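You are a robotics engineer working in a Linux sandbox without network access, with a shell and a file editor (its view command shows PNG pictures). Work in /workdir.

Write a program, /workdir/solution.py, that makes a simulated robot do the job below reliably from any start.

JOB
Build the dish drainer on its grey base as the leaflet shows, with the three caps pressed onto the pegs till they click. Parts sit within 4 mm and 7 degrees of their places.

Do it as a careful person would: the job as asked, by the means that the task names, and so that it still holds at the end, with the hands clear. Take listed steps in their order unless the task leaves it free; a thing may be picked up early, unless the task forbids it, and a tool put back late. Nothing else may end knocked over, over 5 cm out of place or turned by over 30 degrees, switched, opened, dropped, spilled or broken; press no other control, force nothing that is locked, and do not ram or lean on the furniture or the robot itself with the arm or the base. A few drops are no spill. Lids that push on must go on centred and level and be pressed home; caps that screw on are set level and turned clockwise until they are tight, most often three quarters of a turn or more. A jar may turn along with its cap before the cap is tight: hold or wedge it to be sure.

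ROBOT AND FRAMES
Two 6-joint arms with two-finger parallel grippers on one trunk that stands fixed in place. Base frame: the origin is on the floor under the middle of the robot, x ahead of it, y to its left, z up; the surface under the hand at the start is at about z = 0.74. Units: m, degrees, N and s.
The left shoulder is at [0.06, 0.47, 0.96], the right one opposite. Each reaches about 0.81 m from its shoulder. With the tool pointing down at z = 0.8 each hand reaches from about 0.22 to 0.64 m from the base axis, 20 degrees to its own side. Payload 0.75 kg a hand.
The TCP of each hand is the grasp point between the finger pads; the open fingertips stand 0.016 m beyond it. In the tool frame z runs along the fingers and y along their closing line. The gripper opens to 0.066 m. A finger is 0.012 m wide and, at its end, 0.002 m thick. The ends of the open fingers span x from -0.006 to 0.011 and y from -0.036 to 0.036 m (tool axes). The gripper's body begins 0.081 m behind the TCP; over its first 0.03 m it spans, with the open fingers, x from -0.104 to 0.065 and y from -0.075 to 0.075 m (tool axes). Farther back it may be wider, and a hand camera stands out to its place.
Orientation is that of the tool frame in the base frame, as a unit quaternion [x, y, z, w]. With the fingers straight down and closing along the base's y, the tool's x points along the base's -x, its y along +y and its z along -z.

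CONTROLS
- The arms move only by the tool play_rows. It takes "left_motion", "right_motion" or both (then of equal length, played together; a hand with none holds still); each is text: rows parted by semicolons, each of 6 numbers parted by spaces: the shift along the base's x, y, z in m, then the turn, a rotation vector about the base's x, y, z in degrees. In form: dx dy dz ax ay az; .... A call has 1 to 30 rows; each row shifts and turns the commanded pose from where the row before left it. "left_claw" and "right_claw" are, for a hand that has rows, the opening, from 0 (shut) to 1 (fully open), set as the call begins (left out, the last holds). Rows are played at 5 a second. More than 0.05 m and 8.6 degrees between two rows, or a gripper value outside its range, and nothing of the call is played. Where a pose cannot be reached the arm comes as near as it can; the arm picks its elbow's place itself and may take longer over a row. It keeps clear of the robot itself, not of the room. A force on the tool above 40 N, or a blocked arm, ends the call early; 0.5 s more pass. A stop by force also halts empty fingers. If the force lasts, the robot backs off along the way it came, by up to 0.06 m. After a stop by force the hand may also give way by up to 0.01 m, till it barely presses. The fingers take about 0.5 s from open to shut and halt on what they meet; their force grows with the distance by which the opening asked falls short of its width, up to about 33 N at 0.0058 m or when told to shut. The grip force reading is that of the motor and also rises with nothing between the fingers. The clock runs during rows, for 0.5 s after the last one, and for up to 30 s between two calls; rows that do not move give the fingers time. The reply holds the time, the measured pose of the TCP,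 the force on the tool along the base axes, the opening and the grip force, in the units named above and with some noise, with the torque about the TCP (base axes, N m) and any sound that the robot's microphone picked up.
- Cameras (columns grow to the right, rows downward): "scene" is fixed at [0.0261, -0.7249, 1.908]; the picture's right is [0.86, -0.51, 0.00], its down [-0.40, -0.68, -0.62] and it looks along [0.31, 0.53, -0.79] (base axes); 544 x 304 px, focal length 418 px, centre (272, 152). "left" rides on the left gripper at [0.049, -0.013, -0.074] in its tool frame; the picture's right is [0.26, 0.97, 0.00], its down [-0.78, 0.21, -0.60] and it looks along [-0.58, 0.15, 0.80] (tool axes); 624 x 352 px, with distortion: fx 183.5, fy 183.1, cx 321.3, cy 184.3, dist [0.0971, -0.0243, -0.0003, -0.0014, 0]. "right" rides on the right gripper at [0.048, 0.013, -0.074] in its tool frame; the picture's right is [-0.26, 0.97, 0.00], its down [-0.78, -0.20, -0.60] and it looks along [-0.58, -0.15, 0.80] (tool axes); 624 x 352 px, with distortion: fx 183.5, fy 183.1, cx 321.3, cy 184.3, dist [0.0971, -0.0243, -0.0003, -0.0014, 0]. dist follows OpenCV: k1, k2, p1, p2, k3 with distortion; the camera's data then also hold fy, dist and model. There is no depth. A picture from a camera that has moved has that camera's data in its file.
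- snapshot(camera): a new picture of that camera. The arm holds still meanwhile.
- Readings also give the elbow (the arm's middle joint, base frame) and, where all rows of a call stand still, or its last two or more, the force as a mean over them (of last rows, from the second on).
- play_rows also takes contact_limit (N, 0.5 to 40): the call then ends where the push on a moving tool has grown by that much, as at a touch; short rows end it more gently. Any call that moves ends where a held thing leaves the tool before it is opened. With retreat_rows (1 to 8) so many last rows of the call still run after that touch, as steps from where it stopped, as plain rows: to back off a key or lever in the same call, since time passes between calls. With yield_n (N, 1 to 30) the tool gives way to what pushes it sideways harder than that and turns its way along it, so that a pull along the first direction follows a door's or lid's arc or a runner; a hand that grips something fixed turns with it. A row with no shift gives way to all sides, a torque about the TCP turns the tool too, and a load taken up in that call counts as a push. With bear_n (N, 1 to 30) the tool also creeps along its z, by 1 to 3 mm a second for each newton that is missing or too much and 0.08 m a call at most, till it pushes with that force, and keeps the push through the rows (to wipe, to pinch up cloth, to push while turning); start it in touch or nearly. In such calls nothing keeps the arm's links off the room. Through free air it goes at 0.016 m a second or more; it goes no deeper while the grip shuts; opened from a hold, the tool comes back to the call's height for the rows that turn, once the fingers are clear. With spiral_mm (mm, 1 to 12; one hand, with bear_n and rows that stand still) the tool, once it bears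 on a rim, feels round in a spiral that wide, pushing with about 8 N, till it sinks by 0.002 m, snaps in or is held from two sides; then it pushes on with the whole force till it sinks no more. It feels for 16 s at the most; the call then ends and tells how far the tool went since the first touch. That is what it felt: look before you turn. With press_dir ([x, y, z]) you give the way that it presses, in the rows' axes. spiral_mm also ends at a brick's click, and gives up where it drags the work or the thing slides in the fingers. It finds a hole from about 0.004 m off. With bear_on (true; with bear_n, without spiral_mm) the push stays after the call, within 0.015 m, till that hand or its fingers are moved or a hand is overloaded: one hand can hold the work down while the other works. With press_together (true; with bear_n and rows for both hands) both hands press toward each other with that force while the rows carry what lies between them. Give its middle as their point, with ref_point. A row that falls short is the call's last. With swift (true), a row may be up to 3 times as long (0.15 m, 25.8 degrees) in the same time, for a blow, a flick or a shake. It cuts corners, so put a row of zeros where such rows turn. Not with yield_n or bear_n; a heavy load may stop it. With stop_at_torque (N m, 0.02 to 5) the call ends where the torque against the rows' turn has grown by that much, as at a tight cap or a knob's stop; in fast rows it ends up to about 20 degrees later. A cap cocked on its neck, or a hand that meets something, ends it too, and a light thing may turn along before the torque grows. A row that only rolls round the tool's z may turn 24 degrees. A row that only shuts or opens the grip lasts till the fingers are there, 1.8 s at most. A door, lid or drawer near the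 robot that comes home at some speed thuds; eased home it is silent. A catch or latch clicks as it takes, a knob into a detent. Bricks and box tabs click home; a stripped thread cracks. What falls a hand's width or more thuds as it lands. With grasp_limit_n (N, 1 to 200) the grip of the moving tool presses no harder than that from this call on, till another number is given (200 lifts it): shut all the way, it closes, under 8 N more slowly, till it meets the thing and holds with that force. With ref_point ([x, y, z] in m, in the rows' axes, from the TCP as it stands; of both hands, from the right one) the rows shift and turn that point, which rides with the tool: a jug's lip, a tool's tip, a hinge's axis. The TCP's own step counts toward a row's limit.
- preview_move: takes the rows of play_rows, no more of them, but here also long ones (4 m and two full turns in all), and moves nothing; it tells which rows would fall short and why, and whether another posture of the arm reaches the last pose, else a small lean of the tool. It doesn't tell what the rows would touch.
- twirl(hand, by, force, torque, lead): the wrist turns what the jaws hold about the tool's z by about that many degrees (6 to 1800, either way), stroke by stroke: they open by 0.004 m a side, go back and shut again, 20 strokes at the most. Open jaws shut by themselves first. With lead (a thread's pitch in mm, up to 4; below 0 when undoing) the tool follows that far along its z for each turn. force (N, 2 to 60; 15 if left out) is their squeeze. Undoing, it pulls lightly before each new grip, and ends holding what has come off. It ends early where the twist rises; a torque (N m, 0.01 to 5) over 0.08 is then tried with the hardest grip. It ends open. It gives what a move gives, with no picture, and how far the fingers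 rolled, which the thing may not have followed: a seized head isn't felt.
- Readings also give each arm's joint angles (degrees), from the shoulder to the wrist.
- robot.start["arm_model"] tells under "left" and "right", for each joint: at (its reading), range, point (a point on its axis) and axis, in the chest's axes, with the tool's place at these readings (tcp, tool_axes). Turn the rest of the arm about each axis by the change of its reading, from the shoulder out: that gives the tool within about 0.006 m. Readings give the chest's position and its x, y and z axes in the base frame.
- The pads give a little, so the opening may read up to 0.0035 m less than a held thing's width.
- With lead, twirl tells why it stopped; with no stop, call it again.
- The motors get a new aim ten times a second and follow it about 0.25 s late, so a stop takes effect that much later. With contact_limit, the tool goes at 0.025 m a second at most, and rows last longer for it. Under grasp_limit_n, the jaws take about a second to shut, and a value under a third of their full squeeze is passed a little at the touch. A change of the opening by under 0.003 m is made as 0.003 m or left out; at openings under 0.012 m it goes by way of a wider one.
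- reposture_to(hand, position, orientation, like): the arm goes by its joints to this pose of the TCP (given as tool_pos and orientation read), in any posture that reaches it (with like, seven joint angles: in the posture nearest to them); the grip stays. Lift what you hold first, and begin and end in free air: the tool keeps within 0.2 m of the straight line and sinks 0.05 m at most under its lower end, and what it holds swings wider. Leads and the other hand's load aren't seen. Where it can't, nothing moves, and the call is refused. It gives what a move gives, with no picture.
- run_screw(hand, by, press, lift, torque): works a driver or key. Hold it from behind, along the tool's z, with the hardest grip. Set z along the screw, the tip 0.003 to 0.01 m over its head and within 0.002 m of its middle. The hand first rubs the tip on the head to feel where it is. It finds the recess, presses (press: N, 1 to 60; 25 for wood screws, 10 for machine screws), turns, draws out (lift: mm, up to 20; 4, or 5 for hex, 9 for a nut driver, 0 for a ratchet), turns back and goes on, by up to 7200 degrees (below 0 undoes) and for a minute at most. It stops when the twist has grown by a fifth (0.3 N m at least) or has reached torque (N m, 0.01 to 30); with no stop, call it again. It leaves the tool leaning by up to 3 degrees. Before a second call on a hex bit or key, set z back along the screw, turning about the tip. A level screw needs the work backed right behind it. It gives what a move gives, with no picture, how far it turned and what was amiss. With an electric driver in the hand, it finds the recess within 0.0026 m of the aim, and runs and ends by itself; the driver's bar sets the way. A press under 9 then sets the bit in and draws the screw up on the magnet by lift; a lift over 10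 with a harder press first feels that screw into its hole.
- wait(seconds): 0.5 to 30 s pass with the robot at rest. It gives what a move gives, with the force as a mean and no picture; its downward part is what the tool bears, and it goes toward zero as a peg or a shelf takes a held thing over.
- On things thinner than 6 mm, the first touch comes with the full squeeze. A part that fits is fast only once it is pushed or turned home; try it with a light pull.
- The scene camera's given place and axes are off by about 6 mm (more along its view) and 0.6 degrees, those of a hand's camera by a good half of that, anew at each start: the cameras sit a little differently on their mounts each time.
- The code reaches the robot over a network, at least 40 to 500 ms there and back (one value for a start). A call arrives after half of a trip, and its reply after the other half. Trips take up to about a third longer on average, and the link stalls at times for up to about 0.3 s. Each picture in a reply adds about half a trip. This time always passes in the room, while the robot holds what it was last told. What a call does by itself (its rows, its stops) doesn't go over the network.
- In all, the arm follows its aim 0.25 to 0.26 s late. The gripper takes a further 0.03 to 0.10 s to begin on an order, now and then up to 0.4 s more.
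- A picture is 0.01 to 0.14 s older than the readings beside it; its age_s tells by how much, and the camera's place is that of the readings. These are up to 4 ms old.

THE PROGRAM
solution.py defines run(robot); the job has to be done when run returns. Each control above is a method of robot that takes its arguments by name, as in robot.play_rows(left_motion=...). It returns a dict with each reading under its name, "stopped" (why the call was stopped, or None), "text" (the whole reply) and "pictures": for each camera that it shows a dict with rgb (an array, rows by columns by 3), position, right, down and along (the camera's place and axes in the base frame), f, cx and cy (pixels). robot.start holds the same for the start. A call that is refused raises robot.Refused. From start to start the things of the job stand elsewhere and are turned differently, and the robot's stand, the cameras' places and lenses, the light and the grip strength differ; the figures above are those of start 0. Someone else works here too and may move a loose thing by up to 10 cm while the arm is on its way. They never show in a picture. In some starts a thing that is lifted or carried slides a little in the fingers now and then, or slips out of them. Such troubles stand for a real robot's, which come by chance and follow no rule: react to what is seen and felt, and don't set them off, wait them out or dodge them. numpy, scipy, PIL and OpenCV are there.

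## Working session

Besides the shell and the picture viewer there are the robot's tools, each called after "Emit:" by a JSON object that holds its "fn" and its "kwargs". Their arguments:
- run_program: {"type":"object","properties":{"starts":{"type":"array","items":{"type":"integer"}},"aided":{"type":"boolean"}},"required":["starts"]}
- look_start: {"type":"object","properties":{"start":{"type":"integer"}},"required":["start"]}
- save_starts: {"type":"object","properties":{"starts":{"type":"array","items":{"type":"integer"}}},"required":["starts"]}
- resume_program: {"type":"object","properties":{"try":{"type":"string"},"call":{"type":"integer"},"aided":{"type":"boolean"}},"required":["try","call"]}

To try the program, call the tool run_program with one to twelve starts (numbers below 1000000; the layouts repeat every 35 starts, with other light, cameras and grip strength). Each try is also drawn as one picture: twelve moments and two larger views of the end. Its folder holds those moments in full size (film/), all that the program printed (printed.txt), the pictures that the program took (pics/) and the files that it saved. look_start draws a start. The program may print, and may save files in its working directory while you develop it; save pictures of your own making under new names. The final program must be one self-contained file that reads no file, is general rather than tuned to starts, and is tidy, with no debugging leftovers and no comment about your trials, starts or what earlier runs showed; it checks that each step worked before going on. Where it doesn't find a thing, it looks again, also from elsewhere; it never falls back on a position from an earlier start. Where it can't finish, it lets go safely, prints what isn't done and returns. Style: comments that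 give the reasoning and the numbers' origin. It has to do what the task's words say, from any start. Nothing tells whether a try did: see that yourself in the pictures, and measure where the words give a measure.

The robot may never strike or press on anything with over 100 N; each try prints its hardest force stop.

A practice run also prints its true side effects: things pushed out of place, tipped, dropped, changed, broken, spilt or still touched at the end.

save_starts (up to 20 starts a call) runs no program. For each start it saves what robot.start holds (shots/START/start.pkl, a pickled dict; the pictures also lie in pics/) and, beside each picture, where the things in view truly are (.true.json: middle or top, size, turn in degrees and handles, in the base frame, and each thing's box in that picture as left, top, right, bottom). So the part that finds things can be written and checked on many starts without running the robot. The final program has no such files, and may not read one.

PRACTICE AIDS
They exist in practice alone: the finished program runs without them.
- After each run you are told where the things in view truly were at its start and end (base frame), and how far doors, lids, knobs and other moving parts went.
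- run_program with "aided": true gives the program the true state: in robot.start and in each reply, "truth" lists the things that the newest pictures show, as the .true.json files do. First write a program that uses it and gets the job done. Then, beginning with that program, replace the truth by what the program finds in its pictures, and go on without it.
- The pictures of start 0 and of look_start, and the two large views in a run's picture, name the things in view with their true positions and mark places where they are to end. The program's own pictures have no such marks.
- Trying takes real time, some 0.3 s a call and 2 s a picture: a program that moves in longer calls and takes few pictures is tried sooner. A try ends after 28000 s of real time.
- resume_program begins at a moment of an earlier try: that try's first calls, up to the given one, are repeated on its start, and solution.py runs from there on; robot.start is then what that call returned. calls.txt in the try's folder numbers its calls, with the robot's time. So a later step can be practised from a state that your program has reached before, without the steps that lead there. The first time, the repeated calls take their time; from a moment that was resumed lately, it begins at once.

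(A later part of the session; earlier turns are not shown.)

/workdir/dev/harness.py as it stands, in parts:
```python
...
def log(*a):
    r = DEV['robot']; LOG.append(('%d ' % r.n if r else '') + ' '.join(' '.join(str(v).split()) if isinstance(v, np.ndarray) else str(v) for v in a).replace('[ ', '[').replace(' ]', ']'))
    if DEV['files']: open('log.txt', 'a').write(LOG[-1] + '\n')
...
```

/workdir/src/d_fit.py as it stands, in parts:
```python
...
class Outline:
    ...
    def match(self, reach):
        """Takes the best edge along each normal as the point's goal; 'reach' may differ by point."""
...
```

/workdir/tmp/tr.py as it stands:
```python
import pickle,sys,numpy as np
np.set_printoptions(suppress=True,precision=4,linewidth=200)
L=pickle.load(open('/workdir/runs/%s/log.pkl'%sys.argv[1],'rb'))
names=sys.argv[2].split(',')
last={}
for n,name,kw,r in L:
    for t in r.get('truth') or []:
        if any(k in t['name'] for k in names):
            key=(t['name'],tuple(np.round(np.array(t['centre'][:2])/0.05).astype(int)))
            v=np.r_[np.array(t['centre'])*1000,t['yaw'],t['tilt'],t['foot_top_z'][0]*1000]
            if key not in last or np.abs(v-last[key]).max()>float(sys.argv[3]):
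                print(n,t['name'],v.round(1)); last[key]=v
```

```bash
cd /workdir; grep -n "tray plan\|rehearsed\|tray at" runs/036_start66/log.txt; python3 tmp/tr.py 036_start66 base 0.9 | tail -30; python3 - <<'E'
import pickle
L=pickle.load(open('/workdir/runs/036_start66/log.pkl','rb'))
for n,name,kw,r in L[::-1]:
    if r.get('truth'):
        for t in r['truth']: print(n,{k:t[k] for k in ('name','centre','yaw','tilt','foot_top_z')})
        break
E
```

```text
34:37  rehearsed 81 94 [-0.134 -0.025 0.] 3.141592653589793
51:37  rehearsed 83 96 [-0.116 -0.025 0.] 3.141592653589793
68:37  rehearsed 83 98 [-0.096 -0.025 0.] 3.141592653589793
85:37  rehearsed 86 99 [-0.134 0. 0.] 3.141592653589793
102:37  rehearsed 89 102 [-0.116 0. 0.] 3.141592653589793
103:37 tray plan 94 [-0.134 -0.025 0.] 3.141592653589793 room 0.096
113:66   tray at [0.4 -0.041] -90.96589789606692
292 drainer base [399. -44. 750.  89.   0. 740.]
293 drainer base [399. -44. 750.  89.   1. 738.]
301 drainer base [399. -44. 750.  89.   0. 740.]
396 drainer base [399. -44. 750.  89.   0. 739.]
397 drainer base [399. -44. 750.  89.   0. 740.]
440 drainer base [399. -44. 750.  89.   0. 739.]
441 drainer base [399. -44. 750.  89.   0. 740.]
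488 drainer base [399. -44. 750.  89.   1. 738.]
489 drainer base [399. -44. 750.  89.   0. 739.]
490 drainer base [399. -44. 750.  89.   0. 740.]
491 drainer base [399. -44. 750.  89.   0. 739.]
502 drainer base [399. -44. 750.  89.   1. 738.]
503 drainer base [399. -44. 750.  89.   0. 740.]
504 drainer base [399. -44. 750.  89.   1. 738.]
571 drainer base [399. -44. 750.  89.   0. 740.]
574 drainer base [399. -44. 750.  89.   1. 738.]
605 drainer base [399. -44. 750.  89.   0. 740.]
606 drainer base [399. -44. 750.  89.   1. 738.]
618 drainer base [399. -44. 750.  89.   0. 740.]
621 drainer base [399. -44. 750.  89.   1. 738.]
667 drainer base [399. -44. 750.  89.   0. 740.]
670 drainer base [399. -44. 750.  89.   1. 738.]
701 drainer base [399. -44. 750.  89.   0. 740.]
708 drainer base [399. -44. 750.  89.   1. 738.]
739 drainer base [399. -44. 750.  89.   0. 740.]
745 drainer base [399. -44. 750.  89.   1. 738.]
777 drainer base [399. -44. 750.  89.   0. 740.]
782 drainer base [399. -44. 750.  89.   1. 738.]
818 drainer base [399. -44. 750.  89.   0. 740.]
821 drainer base [399. -44. 750.  89.   1. 738.]
844 {'name': 'drainer base', 'centre': [0.399, -0.044, 0.75], 'yaw': 89.0, 'tilt': 1, 'foot_top_z': [0.738, 0.762]}
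844 {'name': 'notched bearer', 'centre': [0.397, -0.164, 0.758], 'yaw': 88.0, 'tilt': 1, 'foot_top_z': [0.744, 0.772]}
844 {'name': 'notched bearer', 'centre': [0.402, 0.076, 0.76], 'yaw': -92.0, 'tilt': 1, 'foot_top_z': [0.746, 0.774]}
844 {'name': 'hoop rail', 'centre': [0.399, -0.045, 0.771], 'yaw': -91.0, 'tilt': 1, 'foot_top_z': [0.756, 0.786]}
844 {'name': 'hoop rail', 'centre': [0.323, -0.042, 0.77], 'yaw': -91.0, 'tilt': 1, 'foot_top_z': [0.755, 0.785]}
844 {'name': 'peg rail', 'centre': [0.475, -0.047, 0.779], 'yaw': -91.0, 'tilt': 1, 'foot_top_z': [0.757, 0.802]}
844 {'name': 'plate hoop', 'centre': [0.36, -0.093, 0.816], 'yaw': -92.0, 'tilt': 2, 'foot_top_z': [0.767, 0.866]}
844 {'name': 'plate hoop', 'centre': [0.359, -0.14, 0.816], 'yaw': -92.0, 'tilt': 1, 'foot_top_z': [0.766, 0.866]}
844 {'name': 'plate hoop', 'centre': [0.361, -0.046, 0.817], 'yaw': -92.0, 'tilt': 4, 'foot_top_z': [0.767, 0.867]}
844 {'name': 'plate hoop', 'centre': [0.362, 0.002, 0.817], 'yaw': -92.0, 'tilt': 4, 'foot_top_z': [0.767, 0.867]}
844 {'name': 'plate hoop', 'centre': [0.363, 0.052, 0.818], 'yaw': -92.0, 'tilt': 1, 'foot_top_z': [0.768, 0.867]}
844 {'name': 'glass peg', 'centre': [0.477, 0.048, 0.824], 'yaw': 27.0, 'tilt': 1, 'foot_top_z': [0.769, 0.88]}
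844 {'name': 'glass peg', 'centre': [0.476, -0.012, 0.824], 'yaw': -1.0, 'tilt': 1, 'foot_top_z': [0.769, 0.879]}
844 {'name': 'glass peg', 'centre': [0.474, -0.071, 0.824], 'yaw': -121.0, 'tilt': 1, 'foot_top_z': [0.768, 0.879]}
844 {'name': 'cutlery cup', 'centre': [0.473, -0.155, 0.829], 'yaw': -146.0, 'tilt': 1, 'foot_top_z': [0.785, 0.874]}
844 {'name': 'peg cap', 'centre': [0.475, -0.012, 0.876], 'yaw': 180.0, 'tilt': 1, 'foot_top_z': [0.867, 0.886]}
```

View /workdir/runs/036_start66/film/11_1140s.png

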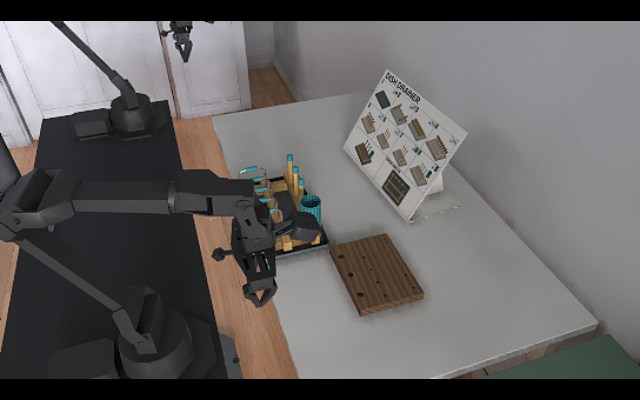

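```bash
cd /workdir; n=$(grep -n "does not go in" runs/036_start61/log.txt | head -1 | cut -d: -f1); sed -n "$((n-75)),$((n+3))p" runs/036_start61/log.txt | grep -v "^[0-9]*    WIDE" | cut -c1-170 | sed 's/tray T([^)]*)//' | head -64; grep -n "TROUBLE\|PICK\|PLACE" runs/036_start61/log.txt | sed -n 10,40p | cut -c1-120
```

```text
303    see [-0.2 0.1 0.1] hoop [0.1 -0.5 0.2 -0.4 -0. -0.2] 12/0.75 c0.99 T(7 5 0 y-0.4 t0) 
303   home [-0. 0.6 -0.] 0.0
307    see [-0. -0.2 -0.2] hoop [-0. -0.2 0.6 -0.1 -0. -0.1] 24/0.97 c0.95 T(7 4 1 y0.7 t0) 
307   END [-0. -0.1 0.6 -0.1 -0. -0.1]
307 CK hoop t None
307 route hoop 8.1
307 PICK right hoop [0.519 -0.214 0.745] reach 0.472 lean 36 q456 -45 50 65
311    see [0.1 -0.4 -0.1] hoop [-0. 0. 0. 0. 0. 0.] 20/0.85 c0.96 T(9 5 -0 y0.0 t0) 
313    see [-0.2 -0.4 -0.1] hoop [-0. 0. -0. 0. 0. 0.] 22/0.91 c0.94 T(9 5 -0 y0.1 t0) 
318    see [0.1 0.2 -0.] hoop [-0. 0. 0. -0. 0. -0.] 25/0.87 c0.94 T(9 5 -0 y0.1 t0) 
323   shut 0.01 [-0.9 -0.1 -1.1 0. 0. 0.5]
325    see [0. -0.2 -0.] hoop [0.6 0.8 -0.2 0.5 -0.4 0.2] 12/0.90 c0.99 T(10 5 0 y0.4 t-0) 
325 PLACE right hoop [0.454 0.082 0.768] reach 0.564 lean 36 q456 5 39 -40
329    see [-0.1 -0.5 -0.3] hoop [0. 0. 0. 0.1 0. -0.2] 17/0.95 c0.99 T(7 5 0 y0.2 t-1) 
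331    see [-0. 0.1 0.1] hoop [-0.1 0. 0. 0. 0. -0.1] 18/0.96 c0.99 T(7 5 1 y0.6 t-1) 
337   plunge [-0.7 -0.5 18.3] 0.9 1 [1.3 0. 11.4] F [-1.9 -1.9 2.7] sd [0.6 0.9 0.5 0.9] 
338   plunge [-0.7 -0.5 18.3] 0.9 1 [0.2 0.6 2.9] F [2.4 1.9 1.8] sd [0.6 0.9 0.5 0.9] 
339   down [0.7 0.9 -0.7] F [9.2 14.5 -3.3]
340    see [-0.3 -0.3 -0.4] hoop [-0.2 -0.7 0.1 -0.4 0.1 -0.3] 16/0.95 c0.98 T(7 4 0 y0.4 t0) 
340   home [0.7 1.4 0.1] 0.3
344    see [0. -0.2 -0.4] hoop [-0.1 0.1 0.5 -0. -0.1 -0.4] 28/0.95 c0.97 T(7 3 1 y0.4 t0) 
344   END [-0.1 0.2 0.5 -0. -0.1 -0.4]
344 CK hoop t None
344 route hoop 6.4
344 PICK right hoop [0.518 -0.258 0.745] reach 0.489 lean 34 q456 -39 63 53
348    see [0.1 -0.5 -0.1] hoop [0. 0. -0. 0. 0. 0.] 20/0.92 c0.98 T(10 5 -0 y0.0 t0) 
353    see [-0.2 0.2 0.1] hoop [0. 0. -0. 0. 0. 0.] 22/0.94 c0.96 T(10 5 -0 y0.1 t0) 
358    see [0.1 -0.1 0.] hoop [-0. 0. -0. -0. 0. 0.] 26/0.93 c0.97 T(10 5 -0 y0.1 t0) 
362   shut 0.0096 [-0.6 0.4 -1.1 -0.1 -0.2 -0.2]
364    see [-0.3 -0.2 -0.] hoop [-0.8 0.7 -0.3 0.6 0.3 0.2] 11/1.00 c0.99 T(9 5 0 y0.1 t-0) 
364 PLACE right hoop [0.406 0.086 0.768] reach 0.554 lean 35 q456 -22 42 -16
368    see [-0.1 -0.3 -0.5] hoop [0. 0.2 0. 0.2 -0.1 0.1] 20/0.83 c1.00 T(7 3 0 y-0.1 t0) 
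370    see [-0. -0. -0.4] hoop [0.1 -0. -0. 0. -0.1 0.] 20/0.84 c1.00 T(7 3 1 y-0.0 t0) 
370   show [0.007 0.021 0.] 0.74 0.71
373    see [-0.2 0. -0.2] hoop [-0.1 0.1 0. 0. 0. -0.] 19/0.95 c1.00 T(6 4 1 y-0.3 t0) 
385   plunge [-0.2 -3.1 18.3] 3.2 3 [2.2 1.3 17.1] F [-4.5 -11.9 3.3] sd [0.7 0.7 0.5 0.7] 
388    see [0. -0.1 0.] hoop [1.8 2.4 0.1 1.5 -0.9 1.1] 18/0.92 c1.00 T(7 4 0 y1.2 t0) 
390    see [0.1 -0.1 0.1] hoop [-0.2 0.2 -0. 0.1 0.2 -0.1] 19/0.86 c1.00 T(7 5 0 y1.1 t-2) 
393   plunge [-0.1 -0.7 20.3] 0.8 0 [1.2 1.2 16.7] F [-0.2 -0.4 5.8] sd [0.8 0.8 0.7 0.8] 
396    see [0. -0. 0.] hoop [-0.3 0.9 -0.1 0.6 0.3 -0.] 19/0.87 c1.00 T(8 4 0 y0.6 t-2) 
398    see [0.1 -0.2 -0.2] hoop [-0.1 0.2 -0. 0.2 0.1 -0.1] 21/0.88 c1.00 T(7 5 0 y0.7 t-1) 
398   show [-0.007 0.021 0.] 0.81 0.84
401    see [-0. 0.1 0.1] hoop [-0.1 0.1 -0. 0.1 0.1 -0.1] 19/0.82 c1.00 T(7 4 -1 y1.4 t-1) 
404   plunge [-0.5 -0.5 20.6] 0.9 0 [2.6 0.1 16.1] F [-2.1 -4.6 6.3] sd [0.9 0.8 0.6 0.8] 
407    see [-0. -0. -0.] hoop [1.2 1.7 0.1 1. -0.6 0.8] 20/0.58 c1.00 T(8 6 -0 y2.0 t-2) 
409    see [0.2 -0.2 -0.] hoop [-0.5 0.4 0.1 0.2 0.2 -0.3] 22/0.85 c1.00 T(8 5 -0 y1.1 t-1) 
409   show [0.018 0.013 0.] 0.94 1.04
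412    see [-0.1 0.2 -0.] hoop [-0.3 0.2 0.1 0.1 0.1 -0.1] 17/0.96 c1.00 T(8 4 -0 y1.0 t-1) 
415   plunge [-0. -0.8 19.] 0.7 0 [2.5 -0.4 16.1] F [1. 1.9 6.4] sd [1. 0.9 0.7 0.9] 
418    see [-0.1 0.1 -0.] hoop [0.3 1.4 0.1 0.8 -0. 0.3] 18/0.91 c1.00 T(8 5 -0 y1.5 t-1) 
420    see [0.3 -0.2 0.] hoop [-0.4 0.3 0. 0.2 0.2 -0.2] 20/0.96 c1.00 T(7 5 -1 y1.1 t-1) 
420   show [-0.007 0.021 0.] 0.87 0.94
423    see [-0.1 0.2 0.1] hoop [-0.1 0.1 0. 0. 0.1 -0.1] 16/1.00 c1.00 T(8 5 0 y0.5 t-0) 
426   plunge [-0.4 0.1 17.2] 0.9 0 [1.3 1.4 16.] F [-1.3 -2.3 5.7] sd [1. 0.9 0.7 0.9] 
429    see [0. -0.1 -0.] hoop [0.6 0.5 0. 0.3 -0.3 0.1] 20/0.95 c1.00 T(8 6 -0 y1.3 t0) 
431    see [0.1 -0. -0.1] hoop [-0.1 0.1 0. 0.1 0. -0.1] 21/1.00 c0.99 T(8 5 0 y0.7 t-1) 
431   show [-0.007 0.021 0.] 0.82 0.90
434    see [-0.2 0.5 0.] hoop [-0.2 0.1 0. 0.1 0.1 -0.1] 16/1.00 c0.99 T(8 5 1 y1.3 t-1) 
446   plunge [0.6 -1.6 20.5] 1.5 3 [1.4 -1.6 17.2] F [-4.6 -10.2 5.5] sd [0.9 0.8 0.7 0.8] 
449    see [0. -0.1 0.] hoop [0.7 0.6 -0. 0.4 -0.3 0.2] 19/0.95 c0.99 T(8 5 0 y1.6 t-0) 
451    see [0.1 -0. 0.] hoop [-0.3 0.2 -0. 0.1 0.2 -0.2] 22/0.87 c0.99 T(7 6 -0 y1.5 t-1) 
451   show [-0.007 0.021 0.] 0.82 0.92
454    see [0.1 0.2 0.2] hoop [-0.2 0.1 0. 0.1 0.1 -0.1] 18/0.85 c0.99 T(8 6 0 y1.1 t-1) 
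460   plunge [1.5 -0.2 20.3] 0.5 1 [1.9 0.3 16.1] F [-0.2 0.5 4.4] sd [0.9 0.8 0.8 0.8] 
165:220 PLACE left peg rail [0.397 -0.027 0.757] reach 0.556 lean 15 q456 14 61 117
204:269 PICK right hoop [0.52 -0.126 0.745] reach 0.552 lean 41 q456 -44 72 58
210:288 PLACE right hoop [0.502 0.078 0.768] reach 0.577 lean 40 q456 0 37 -43
222:307 PICK right hoop [0.519 -0.214 0.745] reach 0.472 lean 36 q456 -45 50 65
228:325 PLACE right hoop [0.454 0.082 0.768] reach 0.564 lean 36 q456 5 39 -40
240:344 PICK right hoop [0.518 -0.258 0.745] reach 0.489 lean 34 q456 -39 63 53
246:364 PLACE right hoop [0.406 0.086 0.768] reach 0.554 lean 35 q456 -22 42 -16
291:490 TROUBLE the hoop does not go in
293:491 PLACE right hoop [0.31 0.096 0.768] reach 0.521 lean 41 q456 -44 42 11
329:630 TROUBLE the hoop does not go in
331:631 PLACE right hoop [0.358 0.092 0.768] reach 0.527 lean 44 q456 -46 39 8
367:720 PICK right hoop [0.52 -0.17 0.745] reach 0.467 lean 32 q456 -36 36 67
373:735 PLACE right hoop [0.406 0.087 0.768] reach 0.569 lean 31 q456 20 51 -41
397:799 PICK right hoop [0.518 -0.302 0.745] reach 0.424 lean 22 q456 -17 33 37
403:820 PLACE right hoop [0.31 0.095 0.768] reach 0.551 lean 22 q456 9 53 -25
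422:850 PICK right peg [0.427 -0.147 0.745] reach 0.445 lean 28 q456 -38 45 93
429:867 PLACE right peg [0.492 -0.034 0.768] reach 0.524 lean 28 q456 -4 38 9
443:891 PICK right peg [0.425 -0.279 0.745] reach 0.386 lean 20 q456 29 41 -92
449:905 PLACE right peg [0.433 -0.029 0.768] reach 0.511 lean 20 q456 4 44 -8
461:921 PICK right peg [0.426 -0.213 0.745] reach 0.429 lean 20 q456 27 48 -95
467:939 PLACE right peg [0.373 -0.024 0.768] reach 0.483 lean 20 q456 9 41 -23
480:957 PICK right cap [0.504 -0.354 0.74] reach 0.447 lean 20 q456 28 47 -103
486:975 PLACE right cap [0.493 -0.034 0.866] reach 0.559 lean 20 q456 -2 59 6
503:999 PICK right cap [0.365 -0.093 0.74] reach 0.483 lean 20 q456 25 54 -107
510:1013 PLACE right cap [0.432 -0.029 0.866] reach 0.524 lean 20 q456 4 53 -8
528:1036 PICK right cap [0.317 -0.39 0.74] reach 0.280 lean 11 q456 20 31 -128
534:1050 PLACE right cap [0.373 -0.024 0.866] reach 0.522 lean 11 q456 0 62 -0
549:1069 PICK right cup [0.273 -0.212 0.74] reach 0.339 lean 0 q456 0 43 35
555:1085 PLACE right cup [0.289 -0.017 0.785] reach 0.517 lean 0 q456 0 69 83
```

```bash
cd /workdir; sed -n '293,398p' runs/036_start61/log.txt | grep -v "show\| see \|WIDE" | cut -c1-150; python3 tmp/tr.py 036_start61 "hoop rail" 0.9 | awk '$1>230' | head -20; python3 - <<'E'
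import cv2,numpy as np
a=[cv2.resize(cv2.imread('/workdir/runs/036_start61/v%04d.jpg'%n),(780,440)) for n in (373,388,401,423)]
cv2.imwrite('/workdir/tmp/m.jpg',np.vstack([np.hstack(a[:2]),np.hstack(a[2:])]))
E
```

```text
491 PLACE right hoop [0.31 0.096 0.768] reach 0.521 lean 41 q456 -44 42 11
504   plunge [-0.3 -0.4 20.] 0.5 2 [0.8 1.3 17.] F [1. 1.6 5.8] sd [1. 0.9 0.9 0.9] 
521   plunge [-1.1 -0.3 20.5] 1.3 2 [0.6 2.3 17.1] F [-3.2 -9.9 3.6] sd [1. 0.8 0.9 0.9] 
541   plunge [0.4 -0.4 18.8] 0.6 3 [1.5 0.2 16.] F [-0.8 -2. 6.9] sd [0.9 0.8 0.9 0.8] 
549   plunge [0.9 -0.9 19.7] 0.6 0 [1.7 -0.7 16.1] F [-0.1 0.3 4.2] sd [1.1 0.9 1. 1.] 
560   plunge [-0.4 -0. 18.2] 1.1 1 [1.3 -0.5 16.1] F [-1.3 0.4 5.3] sd [1. 0.9 1.2 1.] 
574   plunge [-0.9 -0.7 20.1] 0.3 2 [1.6 0.5 16.4] F [0.6 4.1 5.3] sd [1.1 1. 1. 1.] 
594   plunge [0.2 -0.2 17.3] 1.3 3 [3.6 0.9 15.4] F [-0.5 0. 4.9] sd [1. 0.9 1. 0.9] 
614   plunge [-1.3 2.4 20.2] 1.5 3 [-2.3 2.8 16.7] F [2.3 3. 5.4] sd [0.9 0.8 1.2 0.9] 
628   plunge [0.2 -2.4 18.8] 0.8 2 [2.1 -0.7 16.2] F [-1.1 -3.5 6.] sd [1. 1. 1.4 1.] 
630 TROUBLE the hoop does not go in
630 CK trouble t 690.7
631 PLACE right hoop [0.358 0.092 0.768] reach 0.527 lean 44 q456 -46 39 8
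641   plunge [0. 0.6 20.] 0.6 1 [0.8 2. 16.5] F [-0.3 1.4 5.8] sd [1. 0.9 1.6 1.] 
649   plunge [-0. 0. 20.2] 0.3 0 [2.8 0.1 15.5] F [-3.3 -9.8 4.8] sd [1. 0.9 1.7 1.] 
660   plunge [0.1 -0.1 18.7] 0.2 0 [2. 0.3 15.5] F [-2. -8.6 5.5] sd [1. 1. 1.9 1.] 
668   plunge [1. -1. 18.7] 0.7 0 [2.6 0.4 15.8] F [1.3 1.6 5.4] sd [1. 1.1 2. 1.1] 
682   plunge [0.1 0.3 19.7] 0.7 1 [1.2 1.8 16.9] F [0.4 1.2 4.3] sd [0.9 1.1 2.1 1.1] 
696   plunge [-0. -1.2 19.2] 0.8 1 [0.1 -0.7 16.2] F [-0.1 0.2 4.] sd [0.9 1.1 2.2 1.1] 
713   plunge [3. 0.3 18.8] 1.6 3 [1.9 -0.2 13.9] F [1.5 1.5 2.7] sd [1. 1.3 2.3 1.3] 
714   plunge [3. 0.3 18.8] 1.6 3 [1.1 -0.5 6.3] F [0.6 -0.6 2.6] sd [1. 1.3 2.3 1.3] 
715   down [0.5 -0.7 -0.4] F [1.5 0.7 5.9]
716   home [0.6 0.4 0.3] 0.4
720   END [0.2 0.1 0.5 0.1 0.1 -0.4]
720 CK hoop t None
720 route hoop 9.9
720 PICK right hoop [0.52 -0.17 0.745] reach 0.467 lean 32 q456 -36 36 67
733   shut 0.0104 [-1.6 0.5 0.7 -0.4 -0.2 0.2]
735 PLACE right hoop [0.406 0.087 0.768] reach 0.569 lean 31 q456 20 51 -41
744   plunge [-0.3 -0.1 21.1] 0.4 0 [-0.4 0.9 16.7] F [0.3 -0.4 4.2] sd [0.5 1.1 0.5 1.1] 
758   plunge [-0.8 0.3 21.4] 1.0 1 [2.5 4.6 17.2] F [-7.5 -9.9 2.7] sd [0.6 1.5 0.5 1.5] 
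775   plunge [0. -1.1 16.9] 1.2 3 [0.2 0.1 15.4] F [-0.2 -1.4 5.4] sd [0.5 1.3 0.5 1.3] 
792   plunge [0.1 -1.7 18.6] 1.3 3 [0.4 -1.8 13.1] F [1.4 1.4 2.8] sd [0.5 1.2 0.5 1.3] 
793   plunge [0.1 -1.7 18.6] 1.3 3 [-0.2 -2.1 7.8] F [2.8 2.4 2.9] sd [0.5 1.2 0.5 1.3] 
794   down [-0.3 -1.6 -0.] F [-7.8 -11.5 1.7]
795   home [-0.6 -0.5 0.5] 0.7
799   END [0. 0.2 0.4 -0. -0.1 0.2]
799 CK hoop t None
799 route hoop 5.9
799 PICK right hoop [0.518 -0.302 0.745] reach 0.424 lean 22 q456 -17 33 37
338 hoop rail [396.  45. 771.  -5.   0. 757.]
339 hoop rail [402. 121. 771.  -5.   0. 757.]
575 hoop rail [402. 120. 771.  -5.   0. 757.]
594 hoop rail [402. 121. 771.  -5.   0. 757.]
715 hoop rail [395.  45. 771.  -5.   0. 757.]
745 hoop rail [402. 120. 771.  -5.   0. 757.]
775 hoop rail [402. 121. 771.  -5.   0. 757.]
794 hoop rail [402. 120. 771.  -5.   0. 757.]
796 hoop rail [402. 121. 771.  -5.   0. 757.]
```

View /workdir/tmp/m.jpg

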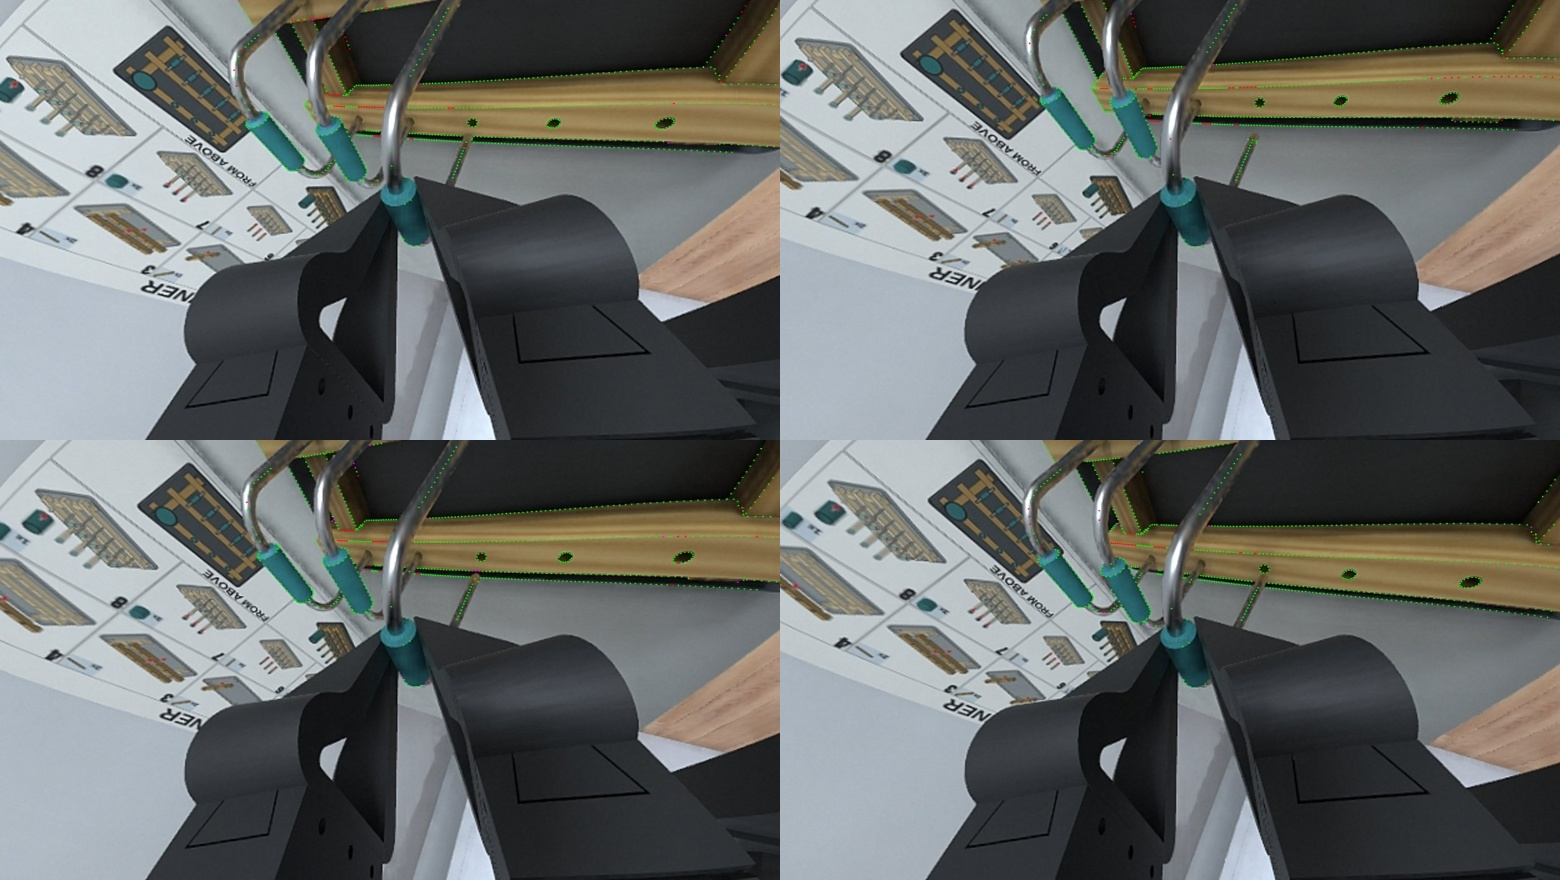

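```bash
cd /workdir; cat dev/replay.py; sed -n 209,290p src/f_world.py; grep -n "^DIM" -A12 src/b_shapes.py
```

```text
import sys,glob,os; sys.path.insert(0,'/workdir'); os.chdir('/workdir')
for f in sorted(glob.glob('/workdir/src/[a-y]_*.py'))+['dev/harness.py']: exec(compile(open(f).read(),f,'exec'))
from tools import *
def picture_data(f):
    d=json.load(open(f.replace('.png','.json'))); d['rgb']=cv2.imread(f)[...,::-1].copy(); return d
class Replay:
    class Refused(Exception): pass
    class End(BaseException): pass
    def __init__(s,run,after=0,until=10**6):
        s.log=[l for l in pickle.load(open(f'/workdir/runs/{run}/log.pkl','rb'))]; s.i=0; s.n=after; s.last={}; s.truth=[]
        s.start=pickle.load(open(f'/workdir/runs/{run}/start.pkl','rb')) if os.path.exists(f'/workdir/runs/{run}/start.pkl') else None
        snaps=[l[0] for l in s.log if l[1]=='snapshot']
        files=sorted([f for f in glob.glob(f'/workdir/runs/{run}/pics/*.png') if '/000_' not in f and 'scene' not in f],key=lambda f:int(f.split('/')[-1].split('_')[0]))
        s.files=dict(zip(snaps,files if len(files)<=len(snaps) or s.log[0][0]==1 else files[-len(snaps):]))
        s.log=[l for l in s.log if after<l[0]<=until]; DEV['robot']=s; s.prev=None
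    def __getattr__(s,name):
        if name.startswith('__'): raise AttributeError(name)
        def call(**kw):
            skipped=None
            while True:
                if s.i>=len(s.log): raise Replay.End()
                n,what,k,r=s.log[s.i]
                if what==name or what=='snapshot': break
                s.i+=1; skipped=r
            if skipped is not None:
                for arm in s.job.arms.values(): arm.read(skipped)
                s.prev=skipped
            if what!=name: return s.prev
            s.i+=1; r=dict(r); s.n=n; s.last=r
            if name=='snapshot': r['pictures']={k['camera']:picture_data(s.files[n])}; s.truth=r.get('truth',[])
            else: s.prev=r
            return r
        return call
def from_checkpoint(run,n,until=10**6):
    r=Replay(run,n,until); r.job=loads(open(f'/workdir/runs/{run}/ck{n:04d}.pkl','rb').read()); return r.job
def from_checkpoint(run,n,until=10**6):
    r=Replay(run,n,until); r.job=loads(open(f'/workdir/runs/{run}/ck{n:04d}.pkl','rb').read())
    upgrade(r.job)
    return r.job
        P = self.P[self.block(body), self.block(body)]
        return np.linalg.solve(np.eye(6) + P @ J.T @ (J * (2 * outline.weight * ~outline.creases())[:, None]), P)

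    def scan(self, pictures, bodies):
        """Where the expectation is too vague for the nearest edge to be the right one: tries many poses
        within it against all edges near by, and draws the next ones round the best."""
        views = []
        for picture in pictures:
            o = self.outline(picture, bodies)
            if len(o.P) > 5:
                J = self.rows(o)
                s, score, _ = o.evidence(np.clip(3 * self.blur(J).max(), 3, 45))
                views.append((J, s[0], score * (o.weight * ~o.creases())[:, None]))
        if not views:
            return np.zeros(len(self.P))
        values, vectors = np.linalg.eigh(self.P)
        root = vectors * np.sqrt(np.maximum(values, 0))
        _, reach, ways = np.linalg.svd(np.vstack([v[0] for v in views]) @ root, full_matrices=False)
        basis = root @ ways[:8].T
        scale = reach[0] / np.sqrt(sum(len(v[0]) for v in views))
        random, mean, spread = np.random.default_rng(0), np.zeros(basis.shape[1]), np.eye(basis.shape[1])
        for width in np.geomspace(max(scale / 4, 0.7), 0.7, 5):
            z = random.multivariate_normal(mean, spread, 1200)
            z[0] = mean
            total = -0.15 * (z ** 2).sum(1)
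            for J, first, score in views:
                wide = ndimage.gaussian_filter1d(ndimage.maximum_filter1d(score, int(2 * width) | 1, axis=1), width, axis=1)
                at = np.rint(2 * (z @ (J @ basis).T - first)).astype(int)
                total += np.pad(wide, ((0, 0), (1, 1)))[np.arange(len(J)), np.clip(at + 1, 0, wide.shape[1] + 1)].sum(1)
            best = z[np.argsort(-total)[:40]]
            mean = best[0]
            spread = (best - mean).T @ (best - mean) / len(best) + 1e-6 * np.eye(len(mean))
        return basis @ mean

    def fit(self, pictures, bodies, scan=False, guess=None):
        """Takes the bodies' edges in. Returns for each body how much of it shows, and which share of that fits."""
        if not bodies:
            return {}
        saved, eye = self.save(), np.eye(len(self.P))
        x = self.scan(pictures, bodies) if scan else np.zeros(len(eye)) if guess is None else guess
        self.shift_from(saved, x)
        H, outlines, widest = np.zeros_like(eye), [], 6.0 if scan or guess is not None else 14.0
        for narrowing in range(6):
            outlines = [o for o in (self.outline(p, bodies) for p in pictures) if len(o.P) > 2]
            for o in outlines:
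                self.pose_hands(o.picture)
                o.reach = np.clip(3 * self.blur(self.rows(o)) + 1.5, 2, max(widest, 2))
                o.match(o.reach)
            for iteration in range(3):
                H, g = np.zeros_like(eye), np.zeros(len(eye))
                for o in outlines:
                    self.pose_hands(o.picture)
                    o.locate()
                    J, e, c = self.rows(o), o.residual(), np.maximum(o.reach / (2 + 1.5 * iteration), 0.45)
                    w = o.strength * o.weight / (c * (1 + (e / c) ** 2)) ** 2 * np.where(o.creases(), 0.15 * (o.reach < 3), 1)
                    H += J.T @ (J * w[:, None])
                    g += J.T @ (w * e)
                x = np.linalg.solve(eye + self.P @ H, self.P @ (g + H @ x))
                self.shift_from(saved, x)
            widest = 0.55 * max((np.percentile(o.reach, 90) for o in outlines), default=0)
            if widest < 1.2 and narrowing:
                break
        self.P = np.linalg.solve(eye + self.P @ H, self.P)
        self.P = (self.P + self.P.T) / 2
        shown, fitting = np.zeros((2, len(bodies)))
        for o in outlines:
            self.pose_hands(o.picture)
            o.locate()
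            weight = o.weight * ~o.creases()
            shown += np.bincount(o.owner, weight, len(bodies))
            fitting += np.bincount(o.owner, weight * (np.abs(o.residual()) < 0.9) * (o.strength > 0.12), len(bodies))
        self.outlines = outlines
        self.pose_hands()
        return {body: (n, k / max(n, 1e-6)) for body, n, k in zip(bodies, shown, fitting)}

    def refit(self, pictures, before, spreads):
        """Fits everything anew to all these pictures at once, from what was known of the hands 'before' them.
        That outvotes an early mistake, which would stay in a fit picture by picture."""
        guess, self.P = np.zeros(len(self.P)), before[1].copy()
        for node in self.index:
            if node in self.bodies:
                self.loosen(node, spreads(node), 0.0)
9:DIM = dict(TRAY_L=325, TRAY_W=227.2, TRAY_H=19.8, TRAY_WALL=3, TRAY_FLOOR=6,
10-           POCKET_X=120, POCKET_W=25.1, POCKET_Y=102.7, POCKET_Y0=83, POCKET_H=14,
11-           BEARER_L=200, BEARER_W=20, BEARER_H=26, BN_X=76, BN_W=23.4, BN_D=8,
12-           RAIL_L=300, RAIL_W=22, RAIL_H=28, RN_X=120, RN_W=20.8, RN_D=7,
13-           HOOP_PITCH=48, HOOP_HOLE=3.1, PEG_X0=-96, PEG_PITCH=60, PEG_HOLE=7.3, PIN_X=108, PIN_R=3.7, PIN_H=15,
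14-           HOLDER_L=219.3, HOLDER_W=164.5, HOLDER_H=23.7, HOLDER_HOOP_Y=28, HOLDER_PEG_Y=-65, HOLDER_PITCH=44, HOLDER_PEG_PITCH=66,
15-           HOOP_SPAN=76, HOOP_H=91.5, WIRE_R=3.0, BEND_R=18, SLEEVE_R=6.4, SLEEVE_L=31,
16-           PEG_R=7, PEG_H=109.5, TIP_R=4.5, TIP_H=12, CAP_R=8.9, CAP_H=17.6, CAP_TOP=6.3, CAP_SIDE=14.5, CUP_R=27, CUP_H=88.3, LIP_R=27.5, LIP_Z=86.8)
17-
18-
19-class Shape:
20-    """Solids that hide what lies behind them, and the edges that show in a picture."""
21-
```

```bash
cd /workdir; cat > tmp/h1.py <<'E'
import re,glob,sys,collections
rows=[]
for f in sorted(glob.glob('/workdir/runs/03[2-9]_*/log.txt')+glob.glob('/workdir/runs/0[4-9]*/log.txt')):
    cur=None
    for l in open(f):
        m=re.match(r'(\d+) PLACE (\w+) (hoop rail|peg rail|\w+) \[(.*?)\] reach (\S+) lean (\d+) q456 (\S+) (\S+) (\S+)',l)
        if m:
            cur=dict(f=f.split('/')[3],n=int(m[1]),kind=m[3],reach=float(m[5]),lean=int(m[6]),q=m.groups()[6:],tries=0,sd=None,last=None); rows.append(cur)
        m=re.match(r'\d+   plunge (\[.*?\]) (\S+) (\d) \[(.*?)\] F .* sd \[(.*?)\]',l)
        if m and cur:
            if m[1]!=cur['last']: cur['tries']+=1; cur['last']=m[1]
            if cur['sd'] is None: cur['sd']=max(map(float,m[5].split()))
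for k in ('bearer','hoop rail','peg rail','hoop','peg','cap','cup'):
    r=[x for x in rows if x['kind']==k and x['tries']]
    print(k,len(r),sorted(collections.Counter(x['tries'] for x in r).items()))
r=[x for x in rows if x['kind']=='hoop' and x['tries']]
for lo,hi in ((0,.35),(.35,.45),(.45,.55),(.55,.75),(.75,5)):
    s=[x for x in r if lo<=x['sd']<hi]; print(lo,hi,len(s),sorted(collections.Counter(x['tries'] for x in s).items()))
for x in rows:
    if x['tries']>2: print({k:v for k,v in x.items() if k!='last'})
E
python3 tmp/h1.py
```

```text
bearer 77 [(1, 62), (2, 9), (3, 1), (4, 3), (5, 2)]
hoop rail 139 [(1, 80), (2, 11), (3, 3), (4, 6), (6, 1), (7, 2), (8, 1), (9, 35)]
peg rail 43 [(1, 28), (2, 7), (3, 1), (8, 1), (9, 6)]
hoop 100 [(1, 75), (2, 17), (4, 4), (7, 1), (9, 3)]
peg 43 [(1, 29), (2, 11), (3, 2), (4, 1)]
cap 38 [(1, 34), (2, 4)]
cup 12 [(1, 12)]
0 0.35 43 [(1, 37), (2, 5), (4, 1)]
0.35 0.45 25 [(1, 21), (2, 4)]
0.45 0.55 4 [(1, 3), (2, 1)]
0.55 0.75 4 [(1, 2), (2, 1), (9, 1)]
0.75 5 24 [(1, 12), (2, 6), (4, 3), (7, 1), (9, 2)]
{'f': '032_start35', 'n': 569, 'kind': 'peg', 'reach': 0.558, 'lean': 28, 'q': ('7', '45', '-14'), 'tries': 3, 'sd': 0.3}
{'f': '032_start36', 'n': 93, 'kind': 'bearer', 'reach': 0.585, 'lean': 31, 'q': ('-31', '61', '74'), 'tries': 4, 'sd': 0.3}
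{'f': '032_start37', 'n': 609, 'kind': 'peg rail', 'reach': 0.515, 'lean': 15, 'q': ('15', '50', '123'), 'tries': 9, 'sd': 0.5}
{'f': '032_start37', 'n': 744, 'kind': 'peg rail', 'reach': 0.527, 'lean': 11, 'q': ('11', '55', '127'), 'tries': 9, 'sd': 0.4}
{'f': '032_start37', 'n': 880, 'kind': 'peg rail', 'reach': 0.528, 'lean': 11, 'q': ('11', '56', '128'), 'tries': 9, 'sd': 0.4}
{'f': '032_start37', 'n': 1038, 'kind': 'peg rail', 'reach': 0.52, 'lean': 15, 'q': ('15', '52', '123'), 'tries': 9, 'sd': 0.3}
{'f': '032_start37', 'n': 1173, 'kind': 'peg rail', 'reach': 0.514, 'lean': 18, 'q': ('19', '49', '120'), 'tries': 9, 'sd': 0.3}
{'f': '032_start37', 'n': 1415, 'kind': 'peg rail', 'reach': 0.58, 'lean': 13, 'q': ('-10', '65', '47'), 'tries': 9, 'sd': 0.6}
{'f': '032_start38', 'n': 153, 'kind': 'bearer', 'reach': 0.434, 'lean': 1, 'q': ('-2', '46', '54'), 'tries': 4, 'sd': 0.8}
{'f': '032_start38', 'n': 228, 'kind': 'hoop rail', 'reach': 0.547, 'lean': 15, 'q': ('-16', '63', '-98'), 'tries': 9, 'sd': 0.5}
{'f': '032_start38', 'n': 360, 'kind': 'hoop rail', 'reach': 0.537, 'lean': 0, 'q': ('-0', '64', '3'), 'tries': 9, 'sd': 0.3}
{'f': '032_start38', 'n': 514, 'kind': 'hoop rail', 'reach': 0.513, 'lean': 0, 'q': ('-0', '60', '3'), 'tries': 6, 'sd': 0.2}
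{'f': '032_start38', 'n': 602, 'kind': 'hoop rail', 'reach': 0.515, 'lean': 1, 'q': ('0', '60', '-31'), 'tries': 4, 'sd': 0.4}
{'f': '032_start39', 'n': 190, 'kind': 'hoop rail', 'reach': 0.558, 'lean': 15, 'q': ('-16', '65', '-99'), 'tries': 9, 'sd': 0.5}
{'f': '032_start39', 'n': 379, 'kind': 'hoop rail', 'reach': 0.54, 'lean': 39, 'q': ('-44', '65', '108'), 'tries': 4, 'sd': 0.5}
{'f': '032_start40', 'n': 486, 'kind': 'hoop rail', 'reach': 0.571, 'lean': 12, 'q': ('-10', '64', '49'), 'tries': 9, 'sd': 0.5}
{'f': '032_start40', 'n': 626, 'kind': 'hoop rail', 'reach': 0.515, 'lean': 14, 'q': ('-12', '49', '47'), 'tries': 9, 'sd': 0.5}
{'f': '032_start40', 'n': 903, 'kind': 'hoop rail', 'reach': 0.584, 'lean': 12, 'q': ('-9', '67', '47'), 'tries': 9, 'sd': 0.5}
{'f': '032_start40', 'n': 1076, 'kind': 'hoop rail', 'reach': 0.569, 'lean': 12, 'q': ('-10', '63', '49'), 'tries': 9, 'sd': 0.4}
{'f': '032_start40', 'n': 1262, 'kind': 'hoop rail', 'reach': 0.546, 'lean': 22, 'q': ('-21', '51', '59'), 'tries': 9, 'sd': 0.5}
{'f': '032_start40', 'n': 1433, 'kind': 'hoop rail', 'reach': 0.534, 'lean': 22, 'q': ('-22', '50', '62'), 'tries': 7, 'sd': 0.5}
{'f': '032_start41', 'n': 257, 'kind': 'hoop rail', 'reach': 0.589, 'lean': 12, 'q': ('-12', '76', '80'), 'tries': 9, 'sd': 0.4}
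{'f': '032_start41', 'n': 394, 'kind': 'hoop rail', 'reach': 0.507, 'lean': 12, 'q': ('3', '46', '-14'), 'tries': 9, 'sd': 0.2}
{'f': '032_start41', 'n': 530, 'kind': 'hoop rail', 'reach': 0.492, 'lean': 22, 'q': ('9', '33', '-18'), 'tries': 9, 'sd': 0.2}
{'f': '032_start41', 'n': 685, 'kind': 'hoop rail', 'reach': 0.513, 'lean': 22, 'q': ('7', '37', '-16'), 'tries': 9, 'sd': 0.3}
{'f': '032_start41', 'n': 772, 'kind': 'hoop rail', 'reach': 0.534, 'lean': 25, 'q': ('26', '48', '-66'), 'tries': 3, 'sd': 0.5}
{'f': '032_start41', 'n': 827, 'kind': 'hoop rail', 'reach': 0.512, 'lean': 22, 'q': ('7', '37', '-17'), 'tries': 9, 'sd': 0.2}
{'f': '032_start41', 'n': 951, 'kind': 'hoop rail', 'reach': 0.545, 'lean': 12, 'q': ('3', '53', '-12'), 'tries': 9, 'sd': 0.3}
{'f': '032_start41', 'n': 1085, 'kind': 'hoop rail', 'reach': 0.546, 'lean': 12, 'q': ('3', '54', '-12'), 'tries': 9, 'sd': 0.3}
{'f': '032_start41', 'n': 1181, 'kind': 'hoop rail', 'reach': 0.556, 'lean': 16, 'q': ('14', '58', '-54'), 'tries': 4, 'sd': 0.5}
{'f': '032_start41', 'n': 1238, 'kind': 'hoop rail', 'reach': 0.548, 'lean': 0, 'q': ('0', '67', '-11'), 'tries': 9, 'sd': 0.2}
{'f': '032_start41', 'n': 1612, 'kind': 'hoop rail', 'reach': 0.455, 'lean': 27, 'q': ('18', '22', '-28'), 'tries': 9, 'sd': 0.4}
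{'f': '032_start41', 'n': 1740, 'kind': 'hoop rail', 'reach': 0.511, 'lean': 31, 'q': ('13', '26', '-21'), 'tries': 9, 'sd': 0.3}
{'f': '032_start41', 'n': 1895, 'kind': 'hoop rail', 'reach': 0.545, 'lean': 12, 'q': ('3', '54', '-11'), 'tries': 9, 'sd': 0.3}
{'f': '032_start41', 'n': 1991, 'kind': 'hoop rail', 'reach': 0.558, 'lean': 15, 'q': ('13', '59', '-52'), 'tries': 4, 'sd': 0.3}
{'f': '032_start41', 'n': 2081, 'kind': 'hoop rail', 'reach': 0.485, 'lean': 31, 'q': ('16', '22', '-25'), 'tries': 9, 'sd': 0.2}
{'f': '032_start44', 'n': 272, 'kind': 'hoop rail', 'reach': 0.569, 'lean': 0, 'q': ('0', '72', '66'), 'tries': 9, 'sd': 0.4}
{'f': '032_start44', 'n': 402, 'kind': 'hoop rail', 'reach': 0.501, 'lean': 0, 'q': ('-0', '58', '-3'), 'tries': 9, 'sd': 0.2}
{'f': '032_start44', 'n': 536, 'kind': 'hoop rail', 'reach': 0.521, 'lean': 0, 'q': ('-0', '61', '-3'), 'tries': 9, 'sd': 0.2}
{'f': '032_start44', 'n': 638, 'kind': 'hoop rail', 'reach': 0.521, 'lean': 2, 'q': ('2', '60', '-38'), 'tries': 3, 'sd': 0.3}
{'f': '032_start44', 'n': 707, 'kind': 'hoop rail', 'reach': 0.562, 'lean': 12, 'q': ('-12', '65', '73'), 'tries': 9, 'sd': 0.4}
{'f': '032_start44', 'n': 832, 'kind': 'hoop rail', 'reach': 0.445, 'lean': 22, 'q': ('2', '25', '-5'), 'tries': 9, 'sd': 0.4}
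{'f': '032_start44', 'n': 955, 'kind': 'hoop rail', 'reach': 0.48, 'lean': 12, 'q': ('1', '42', '-3'), 'tries': 9, 'sd': 0.2}
{'f': '032_start44', 'n': 1063, 'kind': 'hoop rail', 'reach': 0.485, 'lean': 15, 'q': ('15', '43', '-50'), 'tries': 4, 'sd': 0.5}
{'f': '032_start44', 'n': 1169, 'kind': 'hoop rail', 'reach': 0.479, 'lean': 12, 'q': ('1', '42', '-4'), 'tries': 9, 'sd': 0.3}
{'f': '032_start44', 'n': 1300, 'kind': 'hoop rail', 'reach': 0.479, 'lean': 0, 'q': ('-0', '54', '-3'), 'tries': 9, 'sd': 0.2}
{'f': '032_start44', 'n': 1457, 'kind': 'hoop rail', 'reach': 0.504, 'lean': 12, 'q': ('1', '45', '-3'), 'tries': 9, 'sd': 0.2}
{'f': '032_start44', 'n': 1591, 'kind': 'hoop rail', 'reach': 0.547, 'lean': 12, 'q': ('-13', '63', '78'), 'tries': 9, 'sd': 0.2}
{'f': '032_start44', 'n': 1843, 'kind': 'hoop rail', 'reach': 0.559, 'lean': 15, 'q': ('-15', '64', '-105'), 'tries': 9, 'sd': 0.5}
{'f': '032_start44', 'n': 1970, 'kind': 'hoop rail', 'reach': 0.554, 'lean': 12, 'q': ('-12', '64', '75'), 'tries': 8, 'sd': 0.4}
{'f': '032_start44', 'n': 2145, 'kind': 'hoop rail', 'reach': 0.577, 'lean': 15, 'q': ('-15', '68', '-110'), 'tries': 9, 'sd': 0.2}
{'f': '032_start44', 'n': 2275, 'kind': 'hoop rail', 'reach': 0.551, 'lean': 15, 'q': ('-16', '63', '-102'), 'tries': 9, 'sd': 0.3}
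{'f': '032_start44', 'n': 2409, 'kind': 'hoop rail', 'reach': 0.562, 'lean': 0, 'q': ('0', '70', '69'), 'tries': 9, 'sd': 0.2}
{'f': '032_start44', 'n': 2551, 'kind': 'hoop rail', 'reach': 0.569, 'lean': 0, 'q': ('-0', '71', '-113'), 'tries': 9, 'sd': 0.3}
{'f': '032_start44', 'n': 2682, 'kind': 'hoop rail', 'reach': 0.553, 'lean': 12, 'q': ('-13', '64', '76'), 'tries': 4, 'sd': 0.3}
{'f': '032_start44', 'n': 2801, 'kind': 'hoop rail', 'reach': 0.553, 'lean': 12, 'q': ('-13', '63', '76'), 'tries': 7, 'sd': 0.4}
{'f': '032_start45', 'n': 217, 'kind': 'hoop rail', 'reach': 0.559, 'lean': 21, 'q': ('-21', '56', '64'), 'tries': 3, 'sd': 0.8}
{'f': '033_start49', 'n': 69, 'kind': 'bearer', 'reach': 0.58, 'lean': 15, 'q': ('-15', '68', '-108'), 'tries': 5, 'sd': 0.8}
{'f': '033_start49', 'n': 372, 'kind': 'hoop', 'reach': 0.579, 'lean': 41, 'q': ('-15', '39', '-22'), 'tries': 4, 'sd': 1.0}
{'f': '033_start50', 'n': 82, 'kind': 'bearer', 'reach': 0.584, 'lean': 12, 'q': ('11', '69', '-64'), 'tries': 4, 'sd': 0.2}
{'f': '033_start52', 'n': 298, 'kind': 'hoop', 'reach': 0.519, 'lean': 28, 'q': ('-9', '39', '-23'), 'tries': 4, 'sd': 1.0}
{'f': '033_start54', 'n': 293, 'kind': 'peg rail', 'reach': 0.588, 'lean': 22, 'q': ('-20', '64', '61'), 'tries': 8, 'sd': 0.4}
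{'f': '033_start71', 'n': 282, 'kind': 'hoop', 'reach': 0.563, 'lean': 29, 'q': ('-6', '48', '-29'), 'tries': 9, 'sd': 1.0}
{'f': '036_start58', 'n': 525, 'kind': 'hoop', 'reach': 0.499, 'lean': 35, 'q': ('-6', '28', '63'), 'tries': 4, 'sd': 0.2}
{'f': '036_start59', 'n': 571, 'kind': 'peg', 'reach': 0.531, 'lean': 29, 'q': ('1', '37', '-3'), 'tries': 3, 'sd': 0.2}
{'f': '036_start61', 'n': 220, 'kind': 'peg rail', 'reach': 0.556, 'lean': 15, 'q': ('14', '61', '117'), 'tries': 3, 'sd': 0.3}
{'f': '036_start61', 'n': 364, 'kind': 'hoop', 'reach': 0.554, 'lean': 35, 'q': ('-22', '42', '-16'), 'tries': 9, 'sd': 0.7}
{'f': '036_start61', 'n': 491, 'kind': 'hoop', 'reach': 0.521, 'lean': 41, 'q': ('-44', '42', '11'), 'tries': 9, 'sd': 1.0}
{'f': '036_start61', 'n': 631, 'kind': 'hoop', 'reach': 0.527, 'lean': 44, 'q': ('-46', '39', '8'), 'tries': 7, 'sd': 1.6}
{'f': '036_start61', 'n': 735, 'kind': 'hoop', 'reach': 0.569, 'lean': 31, 'q': ('20', '51', '-41'), 'tries': 4, 'sd': 1.1}
{'f': '036_start65', 'n': 135, 'kind': 'bearer', 'reach': 0.584, 'lean': 23, 'q': ('24', '66', '-77'), 'tries': 5, 'sd': 0.5}
{'f': '036_start65', 'n': 629, 'kind': 'peg', 'reach': 0.565, 'lean': 49, 'q': ('-10', '23', '13'), 'tries': 4, 'sd': 0.4}
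{'f': '036_start67', 'n': 78, 'kind': 'bearer', 'reach': 0.527, 'lean': 15, 'q': ('-16', '53', '-112'), 'tries': 3, 'sd': 0.4}
```

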